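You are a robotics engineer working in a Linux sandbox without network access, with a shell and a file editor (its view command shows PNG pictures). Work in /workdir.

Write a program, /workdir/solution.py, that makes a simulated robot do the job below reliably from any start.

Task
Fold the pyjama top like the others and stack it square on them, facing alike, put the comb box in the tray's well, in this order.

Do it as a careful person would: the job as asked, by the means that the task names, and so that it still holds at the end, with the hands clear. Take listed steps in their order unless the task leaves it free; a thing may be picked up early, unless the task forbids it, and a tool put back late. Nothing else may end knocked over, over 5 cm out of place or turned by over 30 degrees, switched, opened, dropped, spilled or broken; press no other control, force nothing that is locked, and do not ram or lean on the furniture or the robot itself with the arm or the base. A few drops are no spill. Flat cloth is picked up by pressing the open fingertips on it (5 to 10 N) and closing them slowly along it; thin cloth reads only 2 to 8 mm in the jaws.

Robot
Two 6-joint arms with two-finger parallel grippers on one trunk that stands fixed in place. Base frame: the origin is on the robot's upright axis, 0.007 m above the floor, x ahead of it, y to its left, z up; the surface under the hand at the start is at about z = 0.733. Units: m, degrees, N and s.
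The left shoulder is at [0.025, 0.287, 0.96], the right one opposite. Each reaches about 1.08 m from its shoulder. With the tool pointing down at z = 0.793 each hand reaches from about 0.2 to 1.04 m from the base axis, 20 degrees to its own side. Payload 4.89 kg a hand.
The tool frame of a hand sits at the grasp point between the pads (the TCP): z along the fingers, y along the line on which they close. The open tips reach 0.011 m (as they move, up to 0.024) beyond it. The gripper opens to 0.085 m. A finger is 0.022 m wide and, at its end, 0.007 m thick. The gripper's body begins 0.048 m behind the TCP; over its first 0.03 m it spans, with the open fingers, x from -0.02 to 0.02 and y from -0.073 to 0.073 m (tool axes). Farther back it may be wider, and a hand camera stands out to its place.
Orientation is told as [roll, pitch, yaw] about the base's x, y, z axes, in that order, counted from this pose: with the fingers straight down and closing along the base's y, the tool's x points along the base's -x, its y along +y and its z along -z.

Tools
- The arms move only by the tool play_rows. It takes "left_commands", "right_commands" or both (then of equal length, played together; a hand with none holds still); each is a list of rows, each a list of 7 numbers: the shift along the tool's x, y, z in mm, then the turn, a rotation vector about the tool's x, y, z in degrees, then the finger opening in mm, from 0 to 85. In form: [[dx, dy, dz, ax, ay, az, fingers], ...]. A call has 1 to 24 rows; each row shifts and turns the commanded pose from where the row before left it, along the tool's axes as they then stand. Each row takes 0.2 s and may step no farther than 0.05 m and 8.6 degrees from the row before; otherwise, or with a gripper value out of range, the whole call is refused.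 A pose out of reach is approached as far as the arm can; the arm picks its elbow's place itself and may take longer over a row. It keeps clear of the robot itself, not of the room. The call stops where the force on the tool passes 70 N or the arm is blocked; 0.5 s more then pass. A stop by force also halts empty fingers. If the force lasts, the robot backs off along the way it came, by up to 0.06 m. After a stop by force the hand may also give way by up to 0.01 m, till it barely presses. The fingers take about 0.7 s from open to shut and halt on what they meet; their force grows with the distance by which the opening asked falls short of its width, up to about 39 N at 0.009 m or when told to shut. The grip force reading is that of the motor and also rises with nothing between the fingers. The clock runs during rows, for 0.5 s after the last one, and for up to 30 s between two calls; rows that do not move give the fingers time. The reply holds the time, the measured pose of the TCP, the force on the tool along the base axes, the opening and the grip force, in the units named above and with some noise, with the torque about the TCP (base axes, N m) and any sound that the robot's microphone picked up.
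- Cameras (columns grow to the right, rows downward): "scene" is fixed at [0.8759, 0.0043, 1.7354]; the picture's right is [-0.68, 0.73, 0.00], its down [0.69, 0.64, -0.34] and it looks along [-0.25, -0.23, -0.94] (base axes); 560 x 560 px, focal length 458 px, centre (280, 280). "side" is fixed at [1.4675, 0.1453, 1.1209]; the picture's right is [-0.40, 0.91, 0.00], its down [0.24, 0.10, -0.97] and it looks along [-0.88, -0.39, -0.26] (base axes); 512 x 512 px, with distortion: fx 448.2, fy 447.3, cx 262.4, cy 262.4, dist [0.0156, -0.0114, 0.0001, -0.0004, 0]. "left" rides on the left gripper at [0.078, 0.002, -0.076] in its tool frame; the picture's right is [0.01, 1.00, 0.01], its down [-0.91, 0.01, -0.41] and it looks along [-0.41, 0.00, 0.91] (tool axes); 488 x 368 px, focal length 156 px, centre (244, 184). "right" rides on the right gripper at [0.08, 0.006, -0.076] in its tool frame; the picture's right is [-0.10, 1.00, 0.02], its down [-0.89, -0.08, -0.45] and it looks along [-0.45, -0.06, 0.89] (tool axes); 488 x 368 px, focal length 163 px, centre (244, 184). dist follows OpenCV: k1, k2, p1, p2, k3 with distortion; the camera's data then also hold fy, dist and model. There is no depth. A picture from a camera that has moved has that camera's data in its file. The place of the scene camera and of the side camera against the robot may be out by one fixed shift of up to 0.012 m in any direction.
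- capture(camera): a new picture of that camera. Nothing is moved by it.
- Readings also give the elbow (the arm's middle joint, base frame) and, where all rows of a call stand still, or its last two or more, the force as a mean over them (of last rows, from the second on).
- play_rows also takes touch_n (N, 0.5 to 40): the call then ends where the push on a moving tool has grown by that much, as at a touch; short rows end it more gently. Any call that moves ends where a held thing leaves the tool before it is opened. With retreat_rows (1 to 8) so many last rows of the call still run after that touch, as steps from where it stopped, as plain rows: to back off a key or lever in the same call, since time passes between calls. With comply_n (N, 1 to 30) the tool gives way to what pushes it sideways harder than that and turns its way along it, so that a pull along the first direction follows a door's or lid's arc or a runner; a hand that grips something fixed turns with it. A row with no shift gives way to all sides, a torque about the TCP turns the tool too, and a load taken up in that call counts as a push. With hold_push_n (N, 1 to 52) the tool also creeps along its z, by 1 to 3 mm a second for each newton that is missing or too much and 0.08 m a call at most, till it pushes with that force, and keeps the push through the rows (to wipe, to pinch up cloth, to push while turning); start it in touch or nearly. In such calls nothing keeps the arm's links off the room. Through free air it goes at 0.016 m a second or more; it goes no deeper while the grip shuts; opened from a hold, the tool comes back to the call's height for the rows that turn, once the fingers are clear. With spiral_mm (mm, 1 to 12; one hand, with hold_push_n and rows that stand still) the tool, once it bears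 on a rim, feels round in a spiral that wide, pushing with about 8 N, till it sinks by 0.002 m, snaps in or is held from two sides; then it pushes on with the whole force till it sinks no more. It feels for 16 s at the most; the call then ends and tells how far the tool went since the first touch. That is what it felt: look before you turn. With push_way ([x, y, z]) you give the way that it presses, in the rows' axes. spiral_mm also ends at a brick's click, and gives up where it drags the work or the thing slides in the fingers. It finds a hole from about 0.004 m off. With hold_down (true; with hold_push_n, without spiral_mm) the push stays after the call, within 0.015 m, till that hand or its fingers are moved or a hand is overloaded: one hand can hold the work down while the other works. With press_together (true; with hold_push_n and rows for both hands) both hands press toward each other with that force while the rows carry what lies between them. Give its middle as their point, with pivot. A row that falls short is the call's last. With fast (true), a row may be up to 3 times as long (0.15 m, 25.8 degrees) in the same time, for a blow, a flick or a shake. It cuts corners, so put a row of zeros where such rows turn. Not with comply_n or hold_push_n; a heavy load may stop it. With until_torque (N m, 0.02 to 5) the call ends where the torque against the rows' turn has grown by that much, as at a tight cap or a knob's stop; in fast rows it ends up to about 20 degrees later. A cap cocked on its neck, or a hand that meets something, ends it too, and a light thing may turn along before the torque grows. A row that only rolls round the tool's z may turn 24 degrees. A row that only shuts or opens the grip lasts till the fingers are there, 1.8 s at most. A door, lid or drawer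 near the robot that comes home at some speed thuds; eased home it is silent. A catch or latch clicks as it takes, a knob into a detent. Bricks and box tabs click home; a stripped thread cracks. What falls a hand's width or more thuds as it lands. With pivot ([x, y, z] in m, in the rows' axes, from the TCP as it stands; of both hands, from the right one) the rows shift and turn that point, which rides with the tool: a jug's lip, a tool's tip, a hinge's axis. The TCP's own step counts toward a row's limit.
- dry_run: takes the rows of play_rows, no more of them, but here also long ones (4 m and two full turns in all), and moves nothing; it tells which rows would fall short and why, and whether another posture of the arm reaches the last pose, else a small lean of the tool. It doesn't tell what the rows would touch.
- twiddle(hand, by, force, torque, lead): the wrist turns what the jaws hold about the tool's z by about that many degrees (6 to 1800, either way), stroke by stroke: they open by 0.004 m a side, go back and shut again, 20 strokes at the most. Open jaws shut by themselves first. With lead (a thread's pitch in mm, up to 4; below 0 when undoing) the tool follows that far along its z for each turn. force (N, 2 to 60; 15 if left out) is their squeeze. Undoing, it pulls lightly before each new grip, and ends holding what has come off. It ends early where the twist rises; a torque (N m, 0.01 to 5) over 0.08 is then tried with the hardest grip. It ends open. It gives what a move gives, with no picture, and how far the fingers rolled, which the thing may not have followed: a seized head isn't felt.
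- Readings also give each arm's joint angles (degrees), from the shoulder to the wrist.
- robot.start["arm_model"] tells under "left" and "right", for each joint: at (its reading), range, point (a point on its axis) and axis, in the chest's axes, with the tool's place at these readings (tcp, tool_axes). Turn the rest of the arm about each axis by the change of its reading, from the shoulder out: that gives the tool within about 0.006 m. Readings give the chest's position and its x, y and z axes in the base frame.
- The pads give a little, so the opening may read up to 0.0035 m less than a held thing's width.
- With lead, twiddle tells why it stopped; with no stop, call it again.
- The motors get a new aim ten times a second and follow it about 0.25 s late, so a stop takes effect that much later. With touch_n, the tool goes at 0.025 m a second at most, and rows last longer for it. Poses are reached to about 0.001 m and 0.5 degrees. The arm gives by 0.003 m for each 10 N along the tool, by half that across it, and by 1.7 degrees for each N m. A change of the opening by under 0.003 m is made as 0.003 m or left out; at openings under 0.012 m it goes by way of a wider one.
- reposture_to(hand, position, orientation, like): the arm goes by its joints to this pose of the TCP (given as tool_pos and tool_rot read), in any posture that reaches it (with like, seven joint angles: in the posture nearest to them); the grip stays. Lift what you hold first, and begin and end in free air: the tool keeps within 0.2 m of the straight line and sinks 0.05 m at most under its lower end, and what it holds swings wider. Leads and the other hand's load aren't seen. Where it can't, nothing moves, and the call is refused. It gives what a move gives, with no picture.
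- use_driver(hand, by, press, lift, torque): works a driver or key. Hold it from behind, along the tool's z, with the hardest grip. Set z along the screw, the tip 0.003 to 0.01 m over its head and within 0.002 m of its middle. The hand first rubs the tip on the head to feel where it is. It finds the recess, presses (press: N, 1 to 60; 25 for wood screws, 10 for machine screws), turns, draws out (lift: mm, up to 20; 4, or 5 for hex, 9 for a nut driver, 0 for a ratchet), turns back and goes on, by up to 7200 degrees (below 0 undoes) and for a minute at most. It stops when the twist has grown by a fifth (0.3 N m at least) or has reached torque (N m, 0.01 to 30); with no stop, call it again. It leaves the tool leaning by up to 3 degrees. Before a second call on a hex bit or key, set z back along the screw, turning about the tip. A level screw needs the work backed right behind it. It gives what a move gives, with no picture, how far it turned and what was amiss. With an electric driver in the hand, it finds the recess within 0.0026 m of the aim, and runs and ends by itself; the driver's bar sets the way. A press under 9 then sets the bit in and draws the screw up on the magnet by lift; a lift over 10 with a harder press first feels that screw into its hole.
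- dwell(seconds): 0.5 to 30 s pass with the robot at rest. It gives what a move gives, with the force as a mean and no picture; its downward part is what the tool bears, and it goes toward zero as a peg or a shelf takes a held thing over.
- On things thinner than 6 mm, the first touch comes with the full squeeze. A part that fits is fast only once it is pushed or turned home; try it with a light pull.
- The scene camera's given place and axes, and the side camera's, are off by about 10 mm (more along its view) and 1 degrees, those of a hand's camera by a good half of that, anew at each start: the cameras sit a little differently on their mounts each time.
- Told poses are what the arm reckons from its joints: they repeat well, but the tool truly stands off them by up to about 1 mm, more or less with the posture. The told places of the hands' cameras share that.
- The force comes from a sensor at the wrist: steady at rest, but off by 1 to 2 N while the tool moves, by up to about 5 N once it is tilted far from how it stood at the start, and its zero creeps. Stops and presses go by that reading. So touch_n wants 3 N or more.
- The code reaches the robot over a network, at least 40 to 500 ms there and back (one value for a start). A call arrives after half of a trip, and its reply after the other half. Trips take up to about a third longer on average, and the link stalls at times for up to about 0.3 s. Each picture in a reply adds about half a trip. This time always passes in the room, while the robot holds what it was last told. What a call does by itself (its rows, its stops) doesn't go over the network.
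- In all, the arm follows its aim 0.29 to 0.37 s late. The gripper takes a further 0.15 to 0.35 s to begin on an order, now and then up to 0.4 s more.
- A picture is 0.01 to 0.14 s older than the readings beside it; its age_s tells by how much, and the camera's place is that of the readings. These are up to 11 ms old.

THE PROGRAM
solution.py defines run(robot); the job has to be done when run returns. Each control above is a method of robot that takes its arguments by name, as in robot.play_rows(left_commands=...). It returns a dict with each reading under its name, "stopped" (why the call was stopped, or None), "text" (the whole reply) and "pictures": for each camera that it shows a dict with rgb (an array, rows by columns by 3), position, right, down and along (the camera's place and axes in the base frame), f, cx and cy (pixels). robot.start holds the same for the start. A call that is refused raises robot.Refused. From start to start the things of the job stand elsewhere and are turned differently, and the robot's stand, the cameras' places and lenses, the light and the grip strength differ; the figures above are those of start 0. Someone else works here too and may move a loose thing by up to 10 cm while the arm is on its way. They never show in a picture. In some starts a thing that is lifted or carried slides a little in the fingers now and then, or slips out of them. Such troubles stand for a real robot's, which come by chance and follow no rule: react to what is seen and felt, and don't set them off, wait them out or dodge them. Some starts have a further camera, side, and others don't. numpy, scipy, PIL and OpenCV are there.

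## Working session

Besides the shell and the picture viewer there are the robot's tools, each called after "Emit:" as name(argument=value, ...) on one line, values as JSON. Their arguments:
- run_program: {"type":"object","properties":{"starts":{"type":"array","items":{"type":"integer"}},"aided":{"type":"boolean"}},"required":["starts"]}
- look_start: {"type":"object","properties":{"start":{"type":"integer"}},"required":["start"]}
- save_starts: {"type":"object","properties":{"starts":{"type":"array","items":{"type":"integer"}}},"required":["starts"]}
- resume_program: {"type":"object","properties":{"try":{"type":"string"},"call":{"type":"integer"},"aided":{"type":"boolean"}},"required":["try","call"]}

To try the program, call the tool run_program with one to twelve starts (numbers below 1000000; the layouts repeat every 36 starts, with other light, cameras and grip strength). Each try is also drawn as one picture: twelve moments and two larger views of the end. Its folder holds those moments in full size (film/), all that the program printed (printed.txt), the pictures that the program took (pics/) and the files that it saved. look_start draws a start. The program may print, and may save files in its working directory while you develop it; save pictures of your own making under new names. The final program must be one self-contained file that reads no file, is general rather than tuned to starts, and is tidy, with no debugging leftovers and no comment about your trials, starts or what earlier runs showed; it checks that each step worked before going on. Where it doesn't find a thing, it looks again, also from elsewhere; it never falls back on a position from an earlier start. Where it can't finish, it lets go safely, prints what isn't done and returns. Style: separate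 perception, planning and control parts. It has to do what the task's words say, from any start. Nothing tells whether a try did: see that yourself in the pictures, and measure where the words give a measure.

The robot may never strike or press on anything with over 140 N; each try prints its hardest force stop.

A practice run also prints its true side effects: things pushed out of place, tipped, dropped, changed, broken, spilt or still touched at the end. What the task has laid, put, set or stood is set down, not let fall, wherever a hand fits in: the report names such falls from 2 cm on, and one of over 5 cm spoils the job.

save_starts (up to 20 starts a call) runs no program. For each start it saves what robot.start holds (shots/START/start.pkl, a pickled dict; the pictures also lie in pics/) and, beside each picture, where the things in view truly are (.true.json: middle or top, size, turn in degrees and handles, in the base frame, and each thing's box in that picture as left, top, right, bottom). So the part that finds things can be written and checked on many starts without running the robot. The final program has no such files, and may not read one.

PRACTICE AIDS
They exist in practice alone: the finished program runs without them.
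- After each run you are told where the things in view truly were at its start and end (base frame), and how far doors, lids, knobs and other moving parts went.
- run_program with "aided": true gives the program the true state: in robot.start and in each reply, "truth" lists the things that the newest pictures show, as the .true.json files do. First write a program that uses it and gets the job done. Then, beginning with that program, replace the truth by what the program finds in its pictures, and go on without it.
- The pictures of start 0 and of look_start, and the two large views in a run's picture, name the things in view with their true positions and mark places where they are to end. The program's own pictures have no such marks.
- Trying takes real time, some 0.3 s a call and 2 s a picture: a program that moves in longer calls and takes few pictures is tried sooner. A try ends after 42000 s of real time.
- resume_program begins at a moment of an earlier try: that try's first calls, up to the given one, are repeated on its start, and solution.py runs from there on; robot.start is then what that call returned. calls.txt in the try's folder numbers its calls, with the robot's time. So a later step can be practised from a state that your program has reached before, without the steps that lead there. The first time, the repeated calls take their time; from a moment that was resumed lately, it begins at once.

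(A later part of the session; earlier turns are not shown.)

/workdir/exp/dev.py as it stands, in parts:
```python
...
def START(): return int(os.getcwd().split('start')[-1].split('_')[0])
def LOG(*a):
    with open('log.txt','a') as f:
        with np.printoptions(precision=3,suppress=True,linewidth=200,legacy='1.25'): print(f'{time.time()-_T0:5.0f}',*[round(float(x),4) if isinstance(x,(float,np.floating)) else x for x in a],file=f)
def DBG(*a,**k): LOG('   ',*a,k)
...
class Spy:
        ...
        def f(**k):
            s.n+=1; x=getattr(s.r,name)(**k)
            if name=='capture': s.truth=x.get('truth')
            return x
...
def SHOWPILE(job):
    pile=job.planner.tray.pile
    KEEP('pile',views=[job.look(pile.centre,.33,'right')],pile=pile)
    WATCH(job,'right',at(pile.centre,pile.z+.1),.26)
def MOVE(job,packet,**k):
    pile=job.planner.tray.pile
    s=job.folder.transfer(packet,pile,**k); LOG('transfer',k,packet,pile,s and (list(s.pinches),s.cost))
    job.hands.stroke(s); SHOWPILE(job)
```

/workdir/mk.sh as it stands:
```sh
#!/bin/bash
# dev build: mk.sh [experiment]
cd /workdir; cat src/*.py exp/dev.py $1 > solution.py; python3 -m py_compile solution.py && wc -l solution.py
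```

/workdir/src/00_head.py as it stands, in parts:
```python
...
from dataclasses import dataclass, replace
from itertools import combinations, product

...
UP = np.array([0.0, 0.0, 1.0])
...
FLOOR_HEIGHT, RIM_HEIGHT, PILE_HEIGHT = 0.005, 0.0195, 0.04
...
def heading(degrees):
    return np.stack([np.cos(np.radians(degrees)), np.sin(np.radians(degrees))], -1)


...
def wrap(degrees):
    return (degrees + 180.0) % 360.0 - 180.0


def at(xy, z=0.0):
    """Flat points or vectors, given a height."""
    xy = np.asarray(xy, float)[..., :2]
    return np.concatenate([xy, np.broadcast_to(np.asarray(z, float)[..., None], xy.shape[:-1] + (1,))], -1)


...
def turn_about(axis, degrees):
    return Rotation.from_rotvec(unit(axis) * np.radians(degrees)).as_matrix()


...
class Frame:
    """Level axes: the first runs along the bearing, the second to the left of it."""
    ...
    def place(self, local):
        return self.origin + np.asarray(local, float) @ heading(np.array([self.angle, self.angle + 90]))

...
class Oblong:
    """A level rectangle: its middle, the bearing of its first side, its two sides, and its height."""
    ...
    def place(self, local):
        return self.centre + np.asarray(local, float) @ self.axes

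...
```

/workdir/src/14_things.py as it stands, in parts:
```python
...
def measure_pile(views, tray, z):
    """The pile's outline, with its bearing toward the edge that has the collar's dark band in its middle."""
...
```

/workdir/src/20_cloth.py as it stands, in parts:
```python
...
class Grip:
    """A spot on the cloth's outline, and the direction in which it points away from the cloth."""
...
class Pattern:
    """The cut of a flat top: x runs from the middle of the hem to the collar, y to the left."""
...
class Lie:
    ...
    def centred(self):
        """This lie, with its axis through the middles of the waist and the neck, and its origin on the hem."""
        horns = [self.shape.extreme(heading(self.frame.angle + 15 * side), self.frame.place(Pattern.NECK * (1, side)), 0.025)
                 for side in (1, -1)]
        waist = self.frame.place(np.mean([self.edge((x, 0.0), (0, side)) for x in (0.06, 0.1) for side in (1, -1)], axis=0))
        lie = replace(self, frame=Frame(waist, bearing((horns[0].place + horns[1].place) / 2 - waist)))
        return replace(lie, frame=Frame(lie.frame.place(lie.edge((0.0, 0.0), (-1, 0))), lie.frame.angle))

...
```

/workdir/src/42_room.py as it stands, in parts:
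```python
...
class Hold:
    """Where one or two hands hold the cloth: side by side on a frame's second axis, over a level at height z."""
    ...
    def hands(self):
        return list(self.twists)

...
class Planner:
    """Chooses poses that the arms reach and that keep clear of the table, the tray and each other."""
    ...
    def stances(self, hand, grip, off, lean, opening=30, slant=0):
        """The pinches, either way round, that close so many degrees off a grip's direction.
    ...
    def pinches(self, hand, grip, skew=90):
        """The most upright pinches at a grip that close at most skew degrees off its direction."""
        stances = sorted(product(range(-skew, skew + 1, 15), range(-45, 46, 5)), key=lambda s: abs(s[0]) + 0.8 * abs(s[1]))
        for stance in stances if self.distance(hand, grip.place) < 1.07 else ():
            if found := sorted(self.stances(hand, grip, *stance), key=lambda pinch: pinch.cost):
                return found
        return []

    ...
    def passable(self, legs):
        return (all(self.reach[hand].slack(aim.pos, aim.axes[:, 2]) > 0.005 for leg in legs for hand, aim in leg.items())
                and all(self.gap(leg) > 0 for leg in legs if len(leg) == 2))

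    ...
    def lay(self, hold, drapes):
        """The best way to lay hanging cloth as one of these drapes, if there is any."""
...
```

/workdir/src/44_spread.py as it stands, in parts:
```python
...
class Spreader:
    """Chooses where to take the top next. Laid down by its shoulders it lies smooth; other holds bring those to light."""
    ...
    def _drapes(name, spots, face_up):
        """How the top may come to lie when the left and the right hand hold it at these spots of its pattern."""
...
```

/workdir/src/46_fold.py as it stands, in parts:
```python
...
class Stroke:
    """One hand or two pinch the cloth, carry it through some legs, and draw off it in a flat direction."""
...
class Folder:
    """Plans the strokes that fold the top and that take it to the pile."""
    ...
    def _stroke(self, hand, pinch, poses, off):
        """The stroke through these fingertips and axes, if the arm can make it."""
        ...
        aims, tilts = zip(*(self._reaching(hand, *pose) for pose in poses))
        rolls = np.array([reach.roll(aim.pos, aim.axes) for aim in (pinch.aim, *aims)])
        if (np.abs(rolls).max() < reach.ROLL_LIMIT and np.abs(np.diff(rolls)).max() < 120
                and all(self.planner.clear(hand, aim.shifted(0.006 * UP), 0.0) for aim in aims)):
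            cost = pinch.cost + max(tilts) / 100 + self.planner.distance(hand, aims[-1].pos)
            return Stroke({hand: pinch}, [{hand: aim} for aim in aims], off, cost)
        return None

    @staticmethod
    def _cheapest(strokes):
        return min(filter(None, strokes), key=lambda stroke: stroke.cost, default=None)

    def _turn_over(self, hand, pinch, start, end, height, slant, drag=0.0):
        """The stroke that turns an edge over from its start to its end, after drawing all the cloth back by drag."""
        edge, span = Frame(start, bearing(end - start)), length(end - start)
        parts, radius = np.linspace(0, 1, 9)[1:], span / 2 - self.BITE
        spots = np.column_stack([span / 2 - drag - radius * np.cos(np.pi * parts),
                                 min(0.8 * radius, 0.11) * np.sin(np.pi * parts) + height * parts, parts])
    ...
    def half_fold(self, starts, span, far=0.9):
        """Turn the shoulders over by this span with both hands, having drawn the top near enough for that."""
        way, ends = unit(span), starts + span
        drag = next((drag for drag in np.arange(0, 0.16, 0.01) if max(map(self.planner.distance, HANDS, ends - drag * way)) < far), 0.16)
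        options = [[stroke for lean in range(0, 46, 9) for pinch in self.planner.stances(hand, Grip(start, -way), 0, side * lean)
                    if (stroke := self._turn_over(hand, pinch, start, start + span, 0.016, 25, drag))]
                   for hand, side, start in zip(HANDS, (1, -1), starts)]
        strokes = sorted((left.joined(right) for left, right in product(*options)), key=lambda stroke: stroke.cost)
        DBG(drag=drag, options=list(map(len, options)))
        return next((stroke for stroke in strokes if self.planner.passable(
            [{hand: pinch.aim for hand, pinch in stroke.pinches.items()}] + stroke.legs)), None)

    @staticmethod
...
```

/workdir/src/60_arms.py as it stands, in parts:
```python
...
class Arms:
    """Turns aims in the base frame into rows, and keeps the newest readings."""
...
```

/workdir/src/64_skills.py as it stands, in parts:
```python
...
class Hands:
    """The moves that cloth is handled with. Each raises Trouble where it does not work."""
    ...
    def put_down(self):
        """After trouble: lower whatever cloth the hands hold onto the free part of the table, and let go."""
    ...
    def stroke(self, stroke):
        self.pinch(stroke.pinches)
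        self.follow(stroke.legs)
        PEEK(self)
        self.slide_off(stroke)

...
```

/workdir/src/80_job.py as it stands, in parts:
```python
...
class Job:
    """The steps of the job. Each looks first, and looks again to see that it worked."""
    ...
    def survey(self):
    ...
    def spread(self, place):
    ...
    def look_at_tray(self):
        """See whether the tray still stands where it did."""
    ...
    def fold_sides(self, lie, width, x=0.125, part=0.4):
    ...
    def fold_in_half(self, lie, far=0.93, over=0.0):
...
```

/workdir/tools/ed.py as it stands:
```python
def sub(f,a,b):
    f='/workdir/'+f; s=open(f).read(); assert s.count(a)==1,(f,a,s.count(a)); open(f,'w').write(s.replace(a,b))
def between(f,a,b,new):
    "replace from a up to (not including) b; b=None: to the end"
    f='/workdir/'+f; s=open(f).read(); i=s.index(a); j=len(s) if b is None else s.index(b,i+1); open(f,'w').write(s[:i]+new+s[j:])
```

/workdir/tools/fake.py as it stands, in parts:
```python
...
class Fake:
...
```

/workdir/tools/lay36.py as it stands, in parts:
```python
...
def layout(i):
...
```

```bash
cd /workdir/tools && python3 - <<'EOF'
from ed import *
sub('src/46_fold.py','''    @staticmethod
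    def _tow(''','''    def _together(self, options):
        """The cheapest way to make one of each hand's strokes at the same time."""
        strokes = sorted((reduce(Stroke.joined, strokes) for strokes in product(*options)), key=lambda stroke: stroke.cost)
        return next((stroke for stroke in strokes if self.planner.passable(
            [{hand: pinch.aim for hand, pinch in stroke.pinches.items()}] + stroke.legs)), None)

    def stack(self, packet, pile, asides={"left": 0.052, "right": -0.052}, slant=35, opening=55, inset=0.02):
        """Lift a folded top by its folded edge, and lay it on the pile from the collar's end back."""
        start, goal = (Frame(part.place((inset - packet.size[0] / 2, 0.0)), part.angle) for part in (packet, pile))
        turn = wrap(goal.angle - start.angle)
        for run in np.arange(0.19, 0.03, -0.02):
            between = Frame((start.origin + goal.origin) / 2, start.angle + turn / 2)
            path = [(start, 0.0, self.z + 0.04, 0), (start, 0.02, self.z + 0.13, 0), (start, 0.03, pile.z + 0.2, 0),
                    (between, run / 2, pile.z + 0.21, 10), (goal, run, pile.z + 0.21, 25), (goal, run, pile.z + 0.16, 25)]
            path += [(goal, min(ahead, run), pile.z + height, tilt) for ahead, height, tilt in
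                     ((0.15, 0.12, 25), (0.1, 0.08, 25), (0.05, 0.045, 25), (0.015, 0.024, 20), (0.0, 0.012, 15))]
            options = [[stroke for lean in range(0, 46, 9)
                        for pinch in self.planner.stances(hand, Grip(start.place((-inset, aside)), -heading(start.angle)), 0,
                                                          np.sign(aside) * lean, opening, slant)
                        if (stroke := self._stroke(hand, pinch, [
                            (at(frame.place((ahead, aside)), z), turn_about(at(heading(frame.angle + 90)), -tilt)
                             @ turn_about(UP, frame.angle - start.angle) @ pinch.aim.axes) for frame, ahead, z, tilt in path],
                            -heading(goal.angle)))] for hand, aside in asides.items()]
            if stroke := self._together(options):
                DBG(run=run)
                return stroke
        DBG(run=0, options=list(map(len, options)))
        return None

    @staticmethod
    def _tow(''')
between('src/46_fold.py','        strokes = sorted((left.joined','    def _together','''        DBG(drag=drag, options=list(map(len, options)))
        return self._together(options)

''')
sub('src/00_head.py','from itertools','from functools import reduce\nfrom itertools')
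EOF
cat > f2.py <<'EOF'
from lay36 import *
lib.DBG=lib.LOG=lambda *a,**k:None; lib.PEEK=lambda h:None
def one(i):
    tab,tray,box=layout(i); R=Fake(); arms=Arms(R); P=Planner(arms.reach,tab,tray,box); H=Hands(arms,P); F=Folder(P); t=time.time(); D={}
    lib.DBG=lambda *a,**k:D.update(k)
    hold=Hold(Frame(np.zeros(2),0),.23,tab.z,0,{'left':-90,'right':90}); d=Spreader._drapes('last',(Pattern.SHOULDER,Pattern.SHOULDER*(1,-1)),True)
    L=P.lay(hold,d)
    fr=L.holds[-1].frame; f=Frame(fr.place((.32,0)),fr.angle+180); o='%s %d '%(fr.origin.round(2),fr.angle)
    def do(x):
        if x is None: return '- '
        H.stroke(x); return ''.join(h[0]+'%.0f'%(100*p.cost) for h,p in x.pinches.items())+' '
    o+=do(F.half_fold(f.place([(.372,-.056),(.372,.056)]),-.375*heading(f.angle),float(sys.argv[2]))); pk=Oblong(f.place((.09+D['drag'],0)),fr.angle,np.array([.19,.165]))
    o+=do(F.stack(pk,tray.pile))
    return f"{i} {o} drag {D['drag']:.2f} run {D['run']:.2f} {D['options']} {time.time()-t:.1f} {R.bad[:1] or ''}"
from multiprocessing import Pool
print(*Pool().map(one,eval(sys.argv[1])),sep='\n')
EOF
export OMP_NUM_THREADS=1 OPENBLAS_NUM_THREADS=1; python3 f2.py 'range(36)' .95
```

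```text
0 [0.71 0.2 ] -10 l10r14 l29r4  drag 0.16 run 0.13 [12, 12] 1.5 
1 [0.71 0.16] -10 l9r14 l47r5  drag 0.16 run 0.11 [12, 12] 1.7 
2 [0.77 0.24] -20 l11r22 l11r22  drag 0.16 run 0.05 [12, 10] 2.6 
3 [0.77 0.18] -15 l10r13 l19r4  drag 0.16 run 0.05 [12, 12] 2.4 
4 [0.71 0.19] -10 l10r14 l38r5  drag 0.16 run 0.15 [12, 12] 1.2 
5 [0.73 0.12] -10 l9r14 l37r5  drag 0.15 run 0.07 [12, 12] 2.2 
6 [0.72 0.26] -15 l11r22 l40r4  drag 0.16 run 0.19 [12, 12] 0.8 
7 [0.71 0.18] -10 l10r14 l48r5  drag 0.16 run 0.17 [12, 12] 1.0 
8 [0.68 0.23] -10 l10r13 l29r4  drag 0.16 run 0.19 [12, 12] 0.8 
9 [0.69 0.21] -10 l10r14 l19r4  drag 0.16 run 0.07 [12, 12] 2.2 
10 [0.68 0.19] -5 l9r14 l37r5  drag 0.16 run 0.17 [12, 12] 1.0 
11 [0.73 0.14] -10 l9r14 -  drag 0.16 run 0.00 [0, 12] 2.8 
12 [0.66 0.3 ] -10 l7r49 l11r23  drag 0.16 run 0.19 [12, 12] 0.8 
13 [0.67 0.28] -10 l11r13 l30r4  drag 0.16 run 0.13 [12, 12] 1.4 
14 [0.71 0.24] -15 l11r22 l39r4  drag 0.16 run 0.15 [12, 12] 1.2 
15 [0.71 0.09] -5 l8r15 l36r6  drag 0.13 run 0.07 [12, 12] 2.2 
16 [0.74 0.09] -5 l8r15 l36r6  drag 0.16 run 0.07 [12, 12] 2.4 
17 [0.71 0.23] -15 l11r13 l39r4  drag 0.16 run 0.09 [12, 12] 2.0 
18 [0.68 0.23] -10 l10r13 l29r4  drag 0.16 run 0.19 [12, 12] 0.8 
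19 [0.72 0.17] -10 l10r14 l28r5  drag 0.16 run 0.11 [12, 12] 1.7 
20 [0.65 0.32] -10 l7r49 l11r22  drag 0.16 run 0.19 [12, 12] 0.9 
21 [0.72 0.26] -15 l11r22 l30r4  drag 0.16 run 0.19 [12, 12] 0.8 
22 [0.76 0.14] -10 l9r14 l37r5  drag 0.16 run 0.05 [12, 12] 2.5 
23 [0.67 0.26] -10 l10r13 l49r4  drag 0.16 run 0.17 [12, 12] 1.1 
24 [0.73 0.12] -10 l9r14 l37r5  drag 0.15 run 0.09 [12, 12] 2.0 
25 [0.76 0.24] -20 l11r22 l40r3  drag 0.16 run 0.15 [12, 12] 1.2 
26 [0.68 0.32] -15 l7r48 l21r13  drag 0.16 run 0.19 [12, 12] 0.8 
27 [0.79 0.28] -25 l12r21 l12r22  drag 0.16 run 0.09 [12, 5] 1.9 
28 [0.63 0.36] -10 l7r48 l21r13  drag 0.16 run 0.19 [12, 12] 0.8 
29 [0.66 0.3 ] -15 l11r21 l11r22  drag 0.16 run 0.19 [12, 12] 0.8 
30 [0.7  0.25] -15 l11r22 l30r4  drag 0.16 run 0.17 [12, 12] 0.9 
31 [0.61 0.38] -10 l6r48 l12r22  drag 0.16 run 0.19 [12, 12] 0.8 
32 [0.66 0.34] -15 l6r48 l12r22  drag 0.16 run 0.19 [12, 12] 0.8 
33 [0.67 0.23] -10 l10r13 l29r4  drag 0.16 run 0.19 [12, 12] 0.8 
34 [0.65 0.27] -5 l10r14 l29r4  drag 0.16 run 0.19 [12, 12] 0.8 
35 [0.66 0.33] -15 l6r48 l12r22  drag 0.16 run 0.19 [12, 12] 0.8 
```

```bash
cd /workdir && cat > exp/e14.py <<'EOF'

def STACK(job,packet,**k):
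    pile=job.planner.tray.pile
    s=job.folder.stack(packet,pile,**k); LOG('transfer',k,packet,pile,s and (list(s.pinches),s.cost))
    job.hands.stroke(s); SHOWPILE(job)
def run(robot):
    job=Job(Spy(robot)); n=START()
    try:
        p=job.survey(); LOG(job.planner.tray)
        v=job.look_at_tray(); pile=job.planner.tray.pile=measure_pile([v],job.planner.tray,job.table.z+PILE_HEIGHT); LOG(pile)
        lie=job.spread(p).centred()
        lie=job.fold_sides(lie,.15,(.11,.14)[n%2],(.3,.5)[n//2%2])
        packet=job.fold_in_half(lie,.95)
        if n in(5,22,9): MOVE(job,packet)
        elif n in(2,17,11): STACK(job,packet,asides={'right':0.})
        else: STACK(job,packet)
    except Exception as e:
        import traceback; LOG(traceback.format_exc()); print(repr(e)); job.hands.put_down()
EOF
./mk.sh exp/e14.py
```

```text
1762 solution.py
```

Emit:
run_program(starts=[0,2,5,6,7,9,11,17,21,22,26,28], aided=true)

```text
start 0: the program ran to its end; ended at 197 s after 93 calls; force stops 0; side effects: none; picture: runs/018_start0/film.png
truly, at the start (base frame, m): blue pyjama top middle [0.811, 0.022, 0.762], its own corners (two of the hem, then the upper outer ends) [[0.714, -0.001, 0.736], [0.818, -0.013, 0.735], [0.806, -0.059, 0.772], [0.797, 0.125, 0.734]], the middle of its top edge [0.919, 0.048, 0.744], 23% lying open; comb box middle [0.91, -0.487, 0.742], turned -94.0 degrees; tray's well top [0.721, -0.231, 0.738], turned -95.0 degrees
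truly, at the end (base frame, m): blue pyjama top middle [0.839, 0.172, 0.743], its own corners (two of the hem, then the upper outer ends) [[1.021, 0.173, 0.749], [0.943, 0.049, 0.746], [0.804, 0.167, 0.748], [0.778, 0.147, 0.762]], the middle of its top edge [0.673, 0.204, 0.735], 45% lying open; comb box middle [0.91, -0.487, 0.742], turned -94.0 degrees; tray's well top [0.721, -0.231, 0.738], turned -95.0 degrees
Trouble('the left hand caught no cloth')

start 2: the program ran to its end; ended at 187 s after 104 calls; force stops 0; side effects: none; picture: runs/018_start2/film.png
truly, at the start (base frame, m): blue pyjama top middle [0.793, 0.105, 0.762], its own corners (two of the hem, then the upper outer ends) [[0.705, 0.119, 0.732], [0.743, 0.079, 0.732], [0.854, 0.147, 0.732], [0.707, 0.177, 0.732]], the middle of its top edge [0.807, 0.185, 0.738], 23% lying open; comb box middle [0.867, -0.437, 0.74], turned -111.0 degrees; tray's well top [0.828, -0.105, 0.735], turned -132.0 degrees; bamboo tray middle [0.926, -0.193, 0.74], turned -132.0 degrees; folded pyjama top middle [0.951, -0.213, 0.764]
truly, at the end (base frame, m): blue pyjama top middle [0.832, 0.219, 0.75], its own corners (two of the hem, then the upper outer ends) [[0.902, 0.176, 0.742], [0.824, 0.103, 0.743], [0.844, 0.271, 0.753], [0.793, 0.213, 0.74]], the middle of its top edge [0.92, 0.191, 0.753], 23% lying open; comb box middle [0.867, -0.437, 0.74], turned -111.0 degrees; tray's well top [0.828, -0.105, 0.735], turned -132.0 degrees
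AttributeError("'NoneType' object has no attribute 'pinches'")

start 5: the program ran to its end; ended at 288 s after 123 calls; force stops 0; side effects: none; picture: runs/018_start5/film.png
truly, at the start (base frame, m): blue pyjama top middle [0.751, -0.108, 0.767], its own corners (two of the hem, then the upper outer ends) [[0.794, -0.021, 0.748], [0.708, -0.119, 0.757], [0.692, -0.069, 0.774], [0.765, -0.17, 0.743]], the middle of its top edge [0.636, -0.157, 0.752], 21% lying open; comb box middle [0.729, -0.665, 0.751], turned -112.0 degrees; tray's well top [0.647, -0.368, 0.747], turned -102.0 degrees; bamboo tray middle [0.776, -0.397, 0.752], turned -102.0 degrees; folded pyjama top middle [0.808, -0.402, 0.776]; folded pyjama top middle [0.811, -0.405, 0.756]
truly, at the end (base frame, m): blue pyjama top middle [0.813, 0.09, 0.757], its own corners (two of the hem, then the upper outer ends) [[0.92, 0.124, 0.753], [0.845, -0.024, 0.751], [0.803, 0.127, 0.775], [0.783, 0.083, 0.757]], the middle of its top edge [0.872, 0.095, 0.765], 26% lying open; comb box middle [0.729, -0.665, 0.751], turned -112.0 degrees; tray's well top [0.647, -0.368, 0.747], turned -102.0 degrees
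Trouble('the cloth slipped out')

start 6: the program ran to its end; ended at 394 s after 163 calls; force stops 0; side effects: none; picture: runs/018_start6/film.png
truly, at the start (base frame, m): blue pyjama top middle [0.788, 0.1, 0.764], its own corners (two of the hem, then the upper outer ends) [[0.854, 0.169, 0.735], [0.796, 0.079, 0.734], [0.738, 0.142, 0.733], [0.815, 0.008, 0.74]], the middle of its top edge [0.676, 0.058, 0.749], 24% lying open; comb box middle [0.967, -0.425, 0.741], turned -78.0 degrees; tray's well top [0.766, -0.176, 0.737], turned -78.0 degrees; bamboo tray middle [0.901, -0.149, 0.742], turned -78.0 degrees; folded pyjama top middle [0.933, -0.14, 0.766]; folded pyjama top middle [0.937, -0.142, 0.747]
truly, at the end (base frame, m): blue pyjama top middle [0.871, 0.256, 0.737], its own corners (two of the hem, then the upper outer ends) [[1.067, 0.331, 0.761], [0.978, 0.079, 0.753], [0.734, 0.097, 0.733], [0.843, 0.471, 0.74]], the middle of its top edge [0.706, 0.319, 0.734], 87% lying open; comb box middle [0.967, -0.425, 0.741], turned -78.0 degrees; tray's well top [0.766, -0.176, 0.737], turned -78.0 degrees; folded pyjama top middle [0.933, -0.14, 0.766]; folded pyjama top middle [0.937, -0.142, 0.747]; bamboo tray middle [0.901, -0.149, 0.742], turned -78.0 degrees
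Trouble('the top would not lie flat')

start 7: the program ran to its end; ended at 201 s after 111 calls; force stops 0; side effects: none; picture: runs/018_start7/film.png
truly, at the start (base frame, m): blue pyjama top middle [0.814, 0.097, 0.764], its own corners (two of the hem, then the upper outer ends) [[0.911, 0.125, 0.734], [0.82, 0.132, 0.732], [0.748, 0.172, 0.734], [0.844, 0.001, 0.732]], the middle of its top edge [0.718, 0.061, 0.741], 23% lying open; comb box middle [0.895, -0.512, 0.739], turned -88.0 degrees; tray's well top [0.705, -0.257, 0.735], turned -87.0 degrees
truly, at the end (base frame, m): blue pyjama top middle [0.788, 0.206, 0.746], its own corners (two of the hem, then the upper outer ends) [[0.879, 0.2, 0.738], [0.824, 0.111, 0.734], [0.799, 0.24, 0.753], [0.763, 0.215, 0.748]], the middle of its top edge [0.843, 0.185, 0.747], 25% lying open; comb box middle [0.895, -0.512, 0.739], turned -88.0 degrees; tray's well top [0.705, -0.257, 0.735], turned -87.0 degrees; folded pyjama top middle [0.872, -0.248, 0.764]; folded pyjama top middle [0.875, -0.25, 0.745]; bamboo tray middle [0.839, -0.251, 0.74], turned -87.0 degrees
Trouble('the cloth slipped out')

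start 9: the program ran to its end; ended at 341 s after 154 calls; force stops 0; side effects: none; picture: runs/018_start9/film.png
truly, at the start (base frame, m): blue pyjama top middle [0.808, 0.076, 0.755], its own corners (two of the hem, then the upper outer ends) [[0.876, 0.084, 0.747], [0.861, 0.128, 0.746], [0.785, 0.191, 0.731], [0.896, 0.005, 0.731]], the middle of its top edge [0.763, 0.091, 0.732], 23% lying open; comb box middle [0.883, -0.524, 0.739], turned -102.0 degrees; tray's well top [0.76, -0.216, 0.735], turned -109.0 degrees; folded pyjama top middle [0.91, -0.265, 0.764]; bamboo tray middle [0.88, -0.257, 0.74], turned -109.0 degrees
truly, at the end (base frame, m): blue pyjama top middle [0.909, -0.242, 0.768], its own corners (two of the hem, then the upper outer ends) [[1.001, -0.276, 0.751], [0.919, -0.309, 0.771], [0.864, -0.24, 0.784], [0.88, -0.261, 0.767]], the middle of its top edge [1.003, -0.247, 0.751], 22% lying open; comb box middle [0.883, -0.524, 0.739], turned -102.0 degrees; tray's well top [0.76, -0.216, 0.735], turned -109.0 degrees; folded pyjama top middle [0.837, -0.344, 0.758]; folded pyjama top middle [0.881, -0.302, 0.744]

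start 11: the program ran to its end; ended at 182 s after 99 calls; force stops 0; side effects: none; picture: runs/018_start11/film.png
truly, at the start (base frame, m): blue pyjama top middle [0.774, -0.117, 0.774], its own corners (two of the hem, then the upper outer ends) [[0.717, -0.186, 0.748], [0.775, -0.142, 0.747], [0.84, -0.186, 0.746], [0.719, -0.066, 0.746]], the middle of its top edge [0.866, -0.069, 0.759], 21% lying open; comb box middle [0.717, -0.652, 0.754], turned -77.0 degrees; tray's well top [0.712, -0.378, 0.75], turned -108.0 degrees
truly, at the end (base frame, m): blue pyjama top middle [0.839, 0.094, 0.755], its own corners (two of the hem, then the upper outer ends) [[1.035, 0.129, 0.75], [1.003, 0.071, 0.763], [0.779, 0.143, 0.758], [0.769, 0.058, 0.768]], the middle of its top edge [0.662, 0.114, 0.748], 47% lying open; comb box middle [0.717, -0.652, 0.754], turned -77.0 degrees; tray's well top [0.712, -0.378, 0.75], turned -108.0 degrees
Trouble('the left hand caught no cloth')

start 17: the program ran to its end; ended at 177 s after 99 calls; force stops 0; side effects: none; picture: runs/018_start17/film.png
truly, at the start (base frame, m): blue pyjama top middle [0.839, 0.135, 0.759], its own corners (two of the hem, then the upper outer ends) [[0.78, 0.065, 0.732], [0.889, 0.104, 0.732], [0.897, 0.094, 0.781], [0.801, 0.218, 0.731]], the middle of its top edge [0.931, 0.216, 0.741], 22% lying open; comb box middle [0.98, -0.469, 0.74], turned -103.0 degrees; tray's well top [0.801, -0.212, 0.735], turned -85.0 degrees
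truly, at the end (base frame, m): blue pyjama top middle [0.835, 0.185, 0.74], its own corners (two of the hem, then the upper outer ends) [[1.015, 0.189, 0.736], [0.944, 0.026, 0.742], [0.802, 0.175, 0.752], [0.77, 0.165, 0.759]], the middle of its top edge [0.668, 0.236, 0.732], 50% lying open; comb box middle [0.98, -0.469, 0.74], turned -103.0 degrees; tray's well top [0.801, -0.212, 0.735], turned -85.0 degrees
Trouble('the left hand caught no cloth')

start 21: the program ran to its end; ended at 271 s after 137 calls; force stops 0; side effects: none; picture: runs/018_start21/film.png
truly, at the start (base frame, m): blue pyjama top middle [0.838, 0.066, 0.765], its own corners (two of the hem, then the upper outer ends) [[0.878, 0.123, 0.745], [0.831, 0.089, 0.759], [0.763, 0.145, 0.747], [0.825, -0.026, 0.745]], the middle of its top edge [0.723, 0.011, 0.752], 25% lying open; comb box middle [0.898, -0.448, 0.753], turned -113.0 degrees; tray's well top [0.742, -0.162, 0.749], turned -84.0 degrees; bamboo tray middle [0.878, -0.148, 0.754], turned -84.0 degrees
truly, at the end (base frame, m): blue pyjama top middle [0.86, 0.226, 0.753], its own corners (two of the hem, then the upper outer ends) [[1.05, 0.208, 0.754], [1.013, 0.124, 0.769], [0.814, 0.272, 0.753], [0.803, 0.203, 0.77]], the middle of its top edge [0.684, 0.256, 0.745], 48% lying open; comb box middle [0.898, -0.448, 0.753], turned -113.0 degrees; tray's well top [0.742, -0.162, 0.749], turned -84.0 degrees; bamboo tray middle [0.878, -0.148, 0.754], turned -84.0 degrees; folded pyjama top middle [0.912, -0.143, 0.778]; folded pyjama top middle [0.915, -0.145, 0.758]
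Trouble('the left hand caught no cloth')

start 22: the program ran to its end; ended at 253 s after 124 calls; force stops 0; side effects: none; picture: runs/018_start22/film.png
truly, at the start (base frame, m): blue pyjama top middle [0.876, 0.088, 0.781], its own corners (two of the hem, then the upper outer ends) [[0.976, 0.102, 0.75], [0.887, 0.122, 0.748], [0.822, 0.171, 0.751], [0.892, -0.012, 0.748]], the middle of its top edge [0.775, 0.066, 0.758], 23% lying open; comb box middle [0.847, -0.541, 0.756], turned -68.0 degrees; tray's well top [0.778, -0.259, 0.752], turned -98.0 degrees
truly, at the end (base frame, m): blue pyjama top middle [0.928, -0.268, 0.803], its own corners (two of the hem, then the upper outer ends) [[1.032, -0.282, 0.781], [0.952, -0.326, 0.787], [0.922, -0.221, 0.815], [0.895, -0.274, 0.798]], the middle of its top edge [1.019, -0.28, 0.798], 21% lying open; comb box middle [0.847, -0.541, 0.756], turned -68.0 degrees; tray's well top [0.778, -0.259, 0.752], turned -98.0 degrees; folded pyjama top middle [0.907, -0.322, 0.78]

start 26: the program ran to its end; ended at 456 s after 202 calls; force stops 0; side effects: none; picture: runs/018_start26/film.png
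truly, at the start (base frame, m): blue pyjama top middle [0.822, 0.159, 0.765], its own corners (two of the hem, then the upper outer ends) [[0.865, 0.224, 0.736], [0.814, 0.168, 0.744], [0.784, 0.241, 0.739], [0.858, 0.088, 0.736]], the middle of its top edge [0.73, 0.089, 0.748], 21% lying open; comb box middle [0.945, -0.412, 0.743], turned -100.0 degrees; tray's well top [0.762, -0.16, 0.74], turned -66.0 degrees
truly, at the end (base frame, m): blue pyjama top middle [0.892, -0.098, 0.789], its own corners (two of the hem, then the upper outer ends) [[0.99, -0.062, 0.79], [0.991, -0.088, 0.791], [0.857, -0.046, 0.785], [0.904, -0.135, 0.787]], the middle of its top edge [0.971, -0.047, 0.792], 28% lying open; comb box middle [0.945, -0.412, 0.743], turned -100.0 degrees; tray's well top [0.762, -0.16, 0.74], turned -66.0 degrees

start 28: the program ran to its end; ended at 244 s after 126 calls; force stops 0; side effects: none; picture: runs/018_start28/film.png
truly, at the start (base frame, m): blue pyjama top middle [0.762, 0.269, 0.764], its own corners (two of the hem, then the upper outer ends) [[0.765, 0.389, 0.737], [0.778, 0.265, 0.76], [0.703, 0.302, 0.753], [0.813, 0.232, 0.735]], the middle of its top edge [0.667, 0.204, 0.744], 20% lying open; comb box middle [0.94, -0.233, 0.743], turned -43.0 degrees; tray's well top [0.786, -0.002, 0.739], turned -91.0 degrees
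truly, at the end (base frame, m): blue pyjama top middle [0.762, 0.346, 0.743], its own corners (two of the hem, then the upper outer ends) [[0.951, 0.334, 0.754], [0.933, 0.317, 0.75], [0.706, 0.403, 0.747], [0.699, 0.324, 0.757]], the middle of its top edge [0.589, 0.364, 0.735], 46% lying open; comb box middle [0.94, -0.233, 0.743], turned -43.0 degrees; tray's well top [0.786, -0.002, 0.739], turned -91.0 degrees
Trouble('the right hand caught no cloth')
```

```bash
cd /workdir/tools && python3 stage.py '018_*'; for s in 0 2 5 6 7 9 11 17 21 22 26 28; do echo -n "$s: "; grep -E " (lay|area|TROUBLE) " ../runs/018_start$s/log.txt | awk '$2=="lay"{printf "%s ",$3} $2=="area"{printf "[%.2f%s] ",$5,substr($8,1,1)} $2=="TROUBLE"{$1="";printf "%s ",$0}'; echo; done
```

```text
0: [0.21N] rope [0.29N] tips [0.70F] last [1.13F] 
2: [0.20N] rope [0.32N] tips [0.69F] last [1.06F] 
5: [0.24N] rope [0.34N] tips [0.51N] sleeves [0.73N] hem [1.32F] last [1.12F] 
6: [0.26N] rope [0.30N] tips [0.35N] tips [0.64N] hem [0.60N] hem [0.56N] hem [0.58N] hem [0.54N] hem [0.53N] hem [0.54N] tips [0.43N] sleeves [0.75N] hem 
7: [0.19N] rope [0.27N] tips [0.78N] hem [1.06F] last [1.17F] 
9: [0.23N] rope [0.24N] tips [0.83N] hem [1.15T] shoulders [1.03F] side [0.76F] last [1.11F] 
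11: [0.16N] rope [0.28N] tips [0.64F] last [1.21F] 
17: [0.20N] rope [0.29N] tips [0.60F] last [1.04F] 
21: [0.19N] rope [0.50N] sleeves [0.84N] hem [1.31T] shoulders [1.05F] side [0.77F] last [1.25F] 
22: [0.19N] rope [0.31N] tips [0.84N] hem [1.06F] last [1.28F] 
26: [0.22N] rope [0.32N] tips [0.39N] tips [0.51N] hem [0.57N] hem [0.72F] tips  TROUBLE the cloth slipped out [0.33N] rope [0.34N] tips [0.83N] hem [1.11F] last [1.19F] 
28: [0.20N] rope [0.31N] tips [0.52N] sleeves [0.73N] hem [1.20F] last [1.10F] 
```

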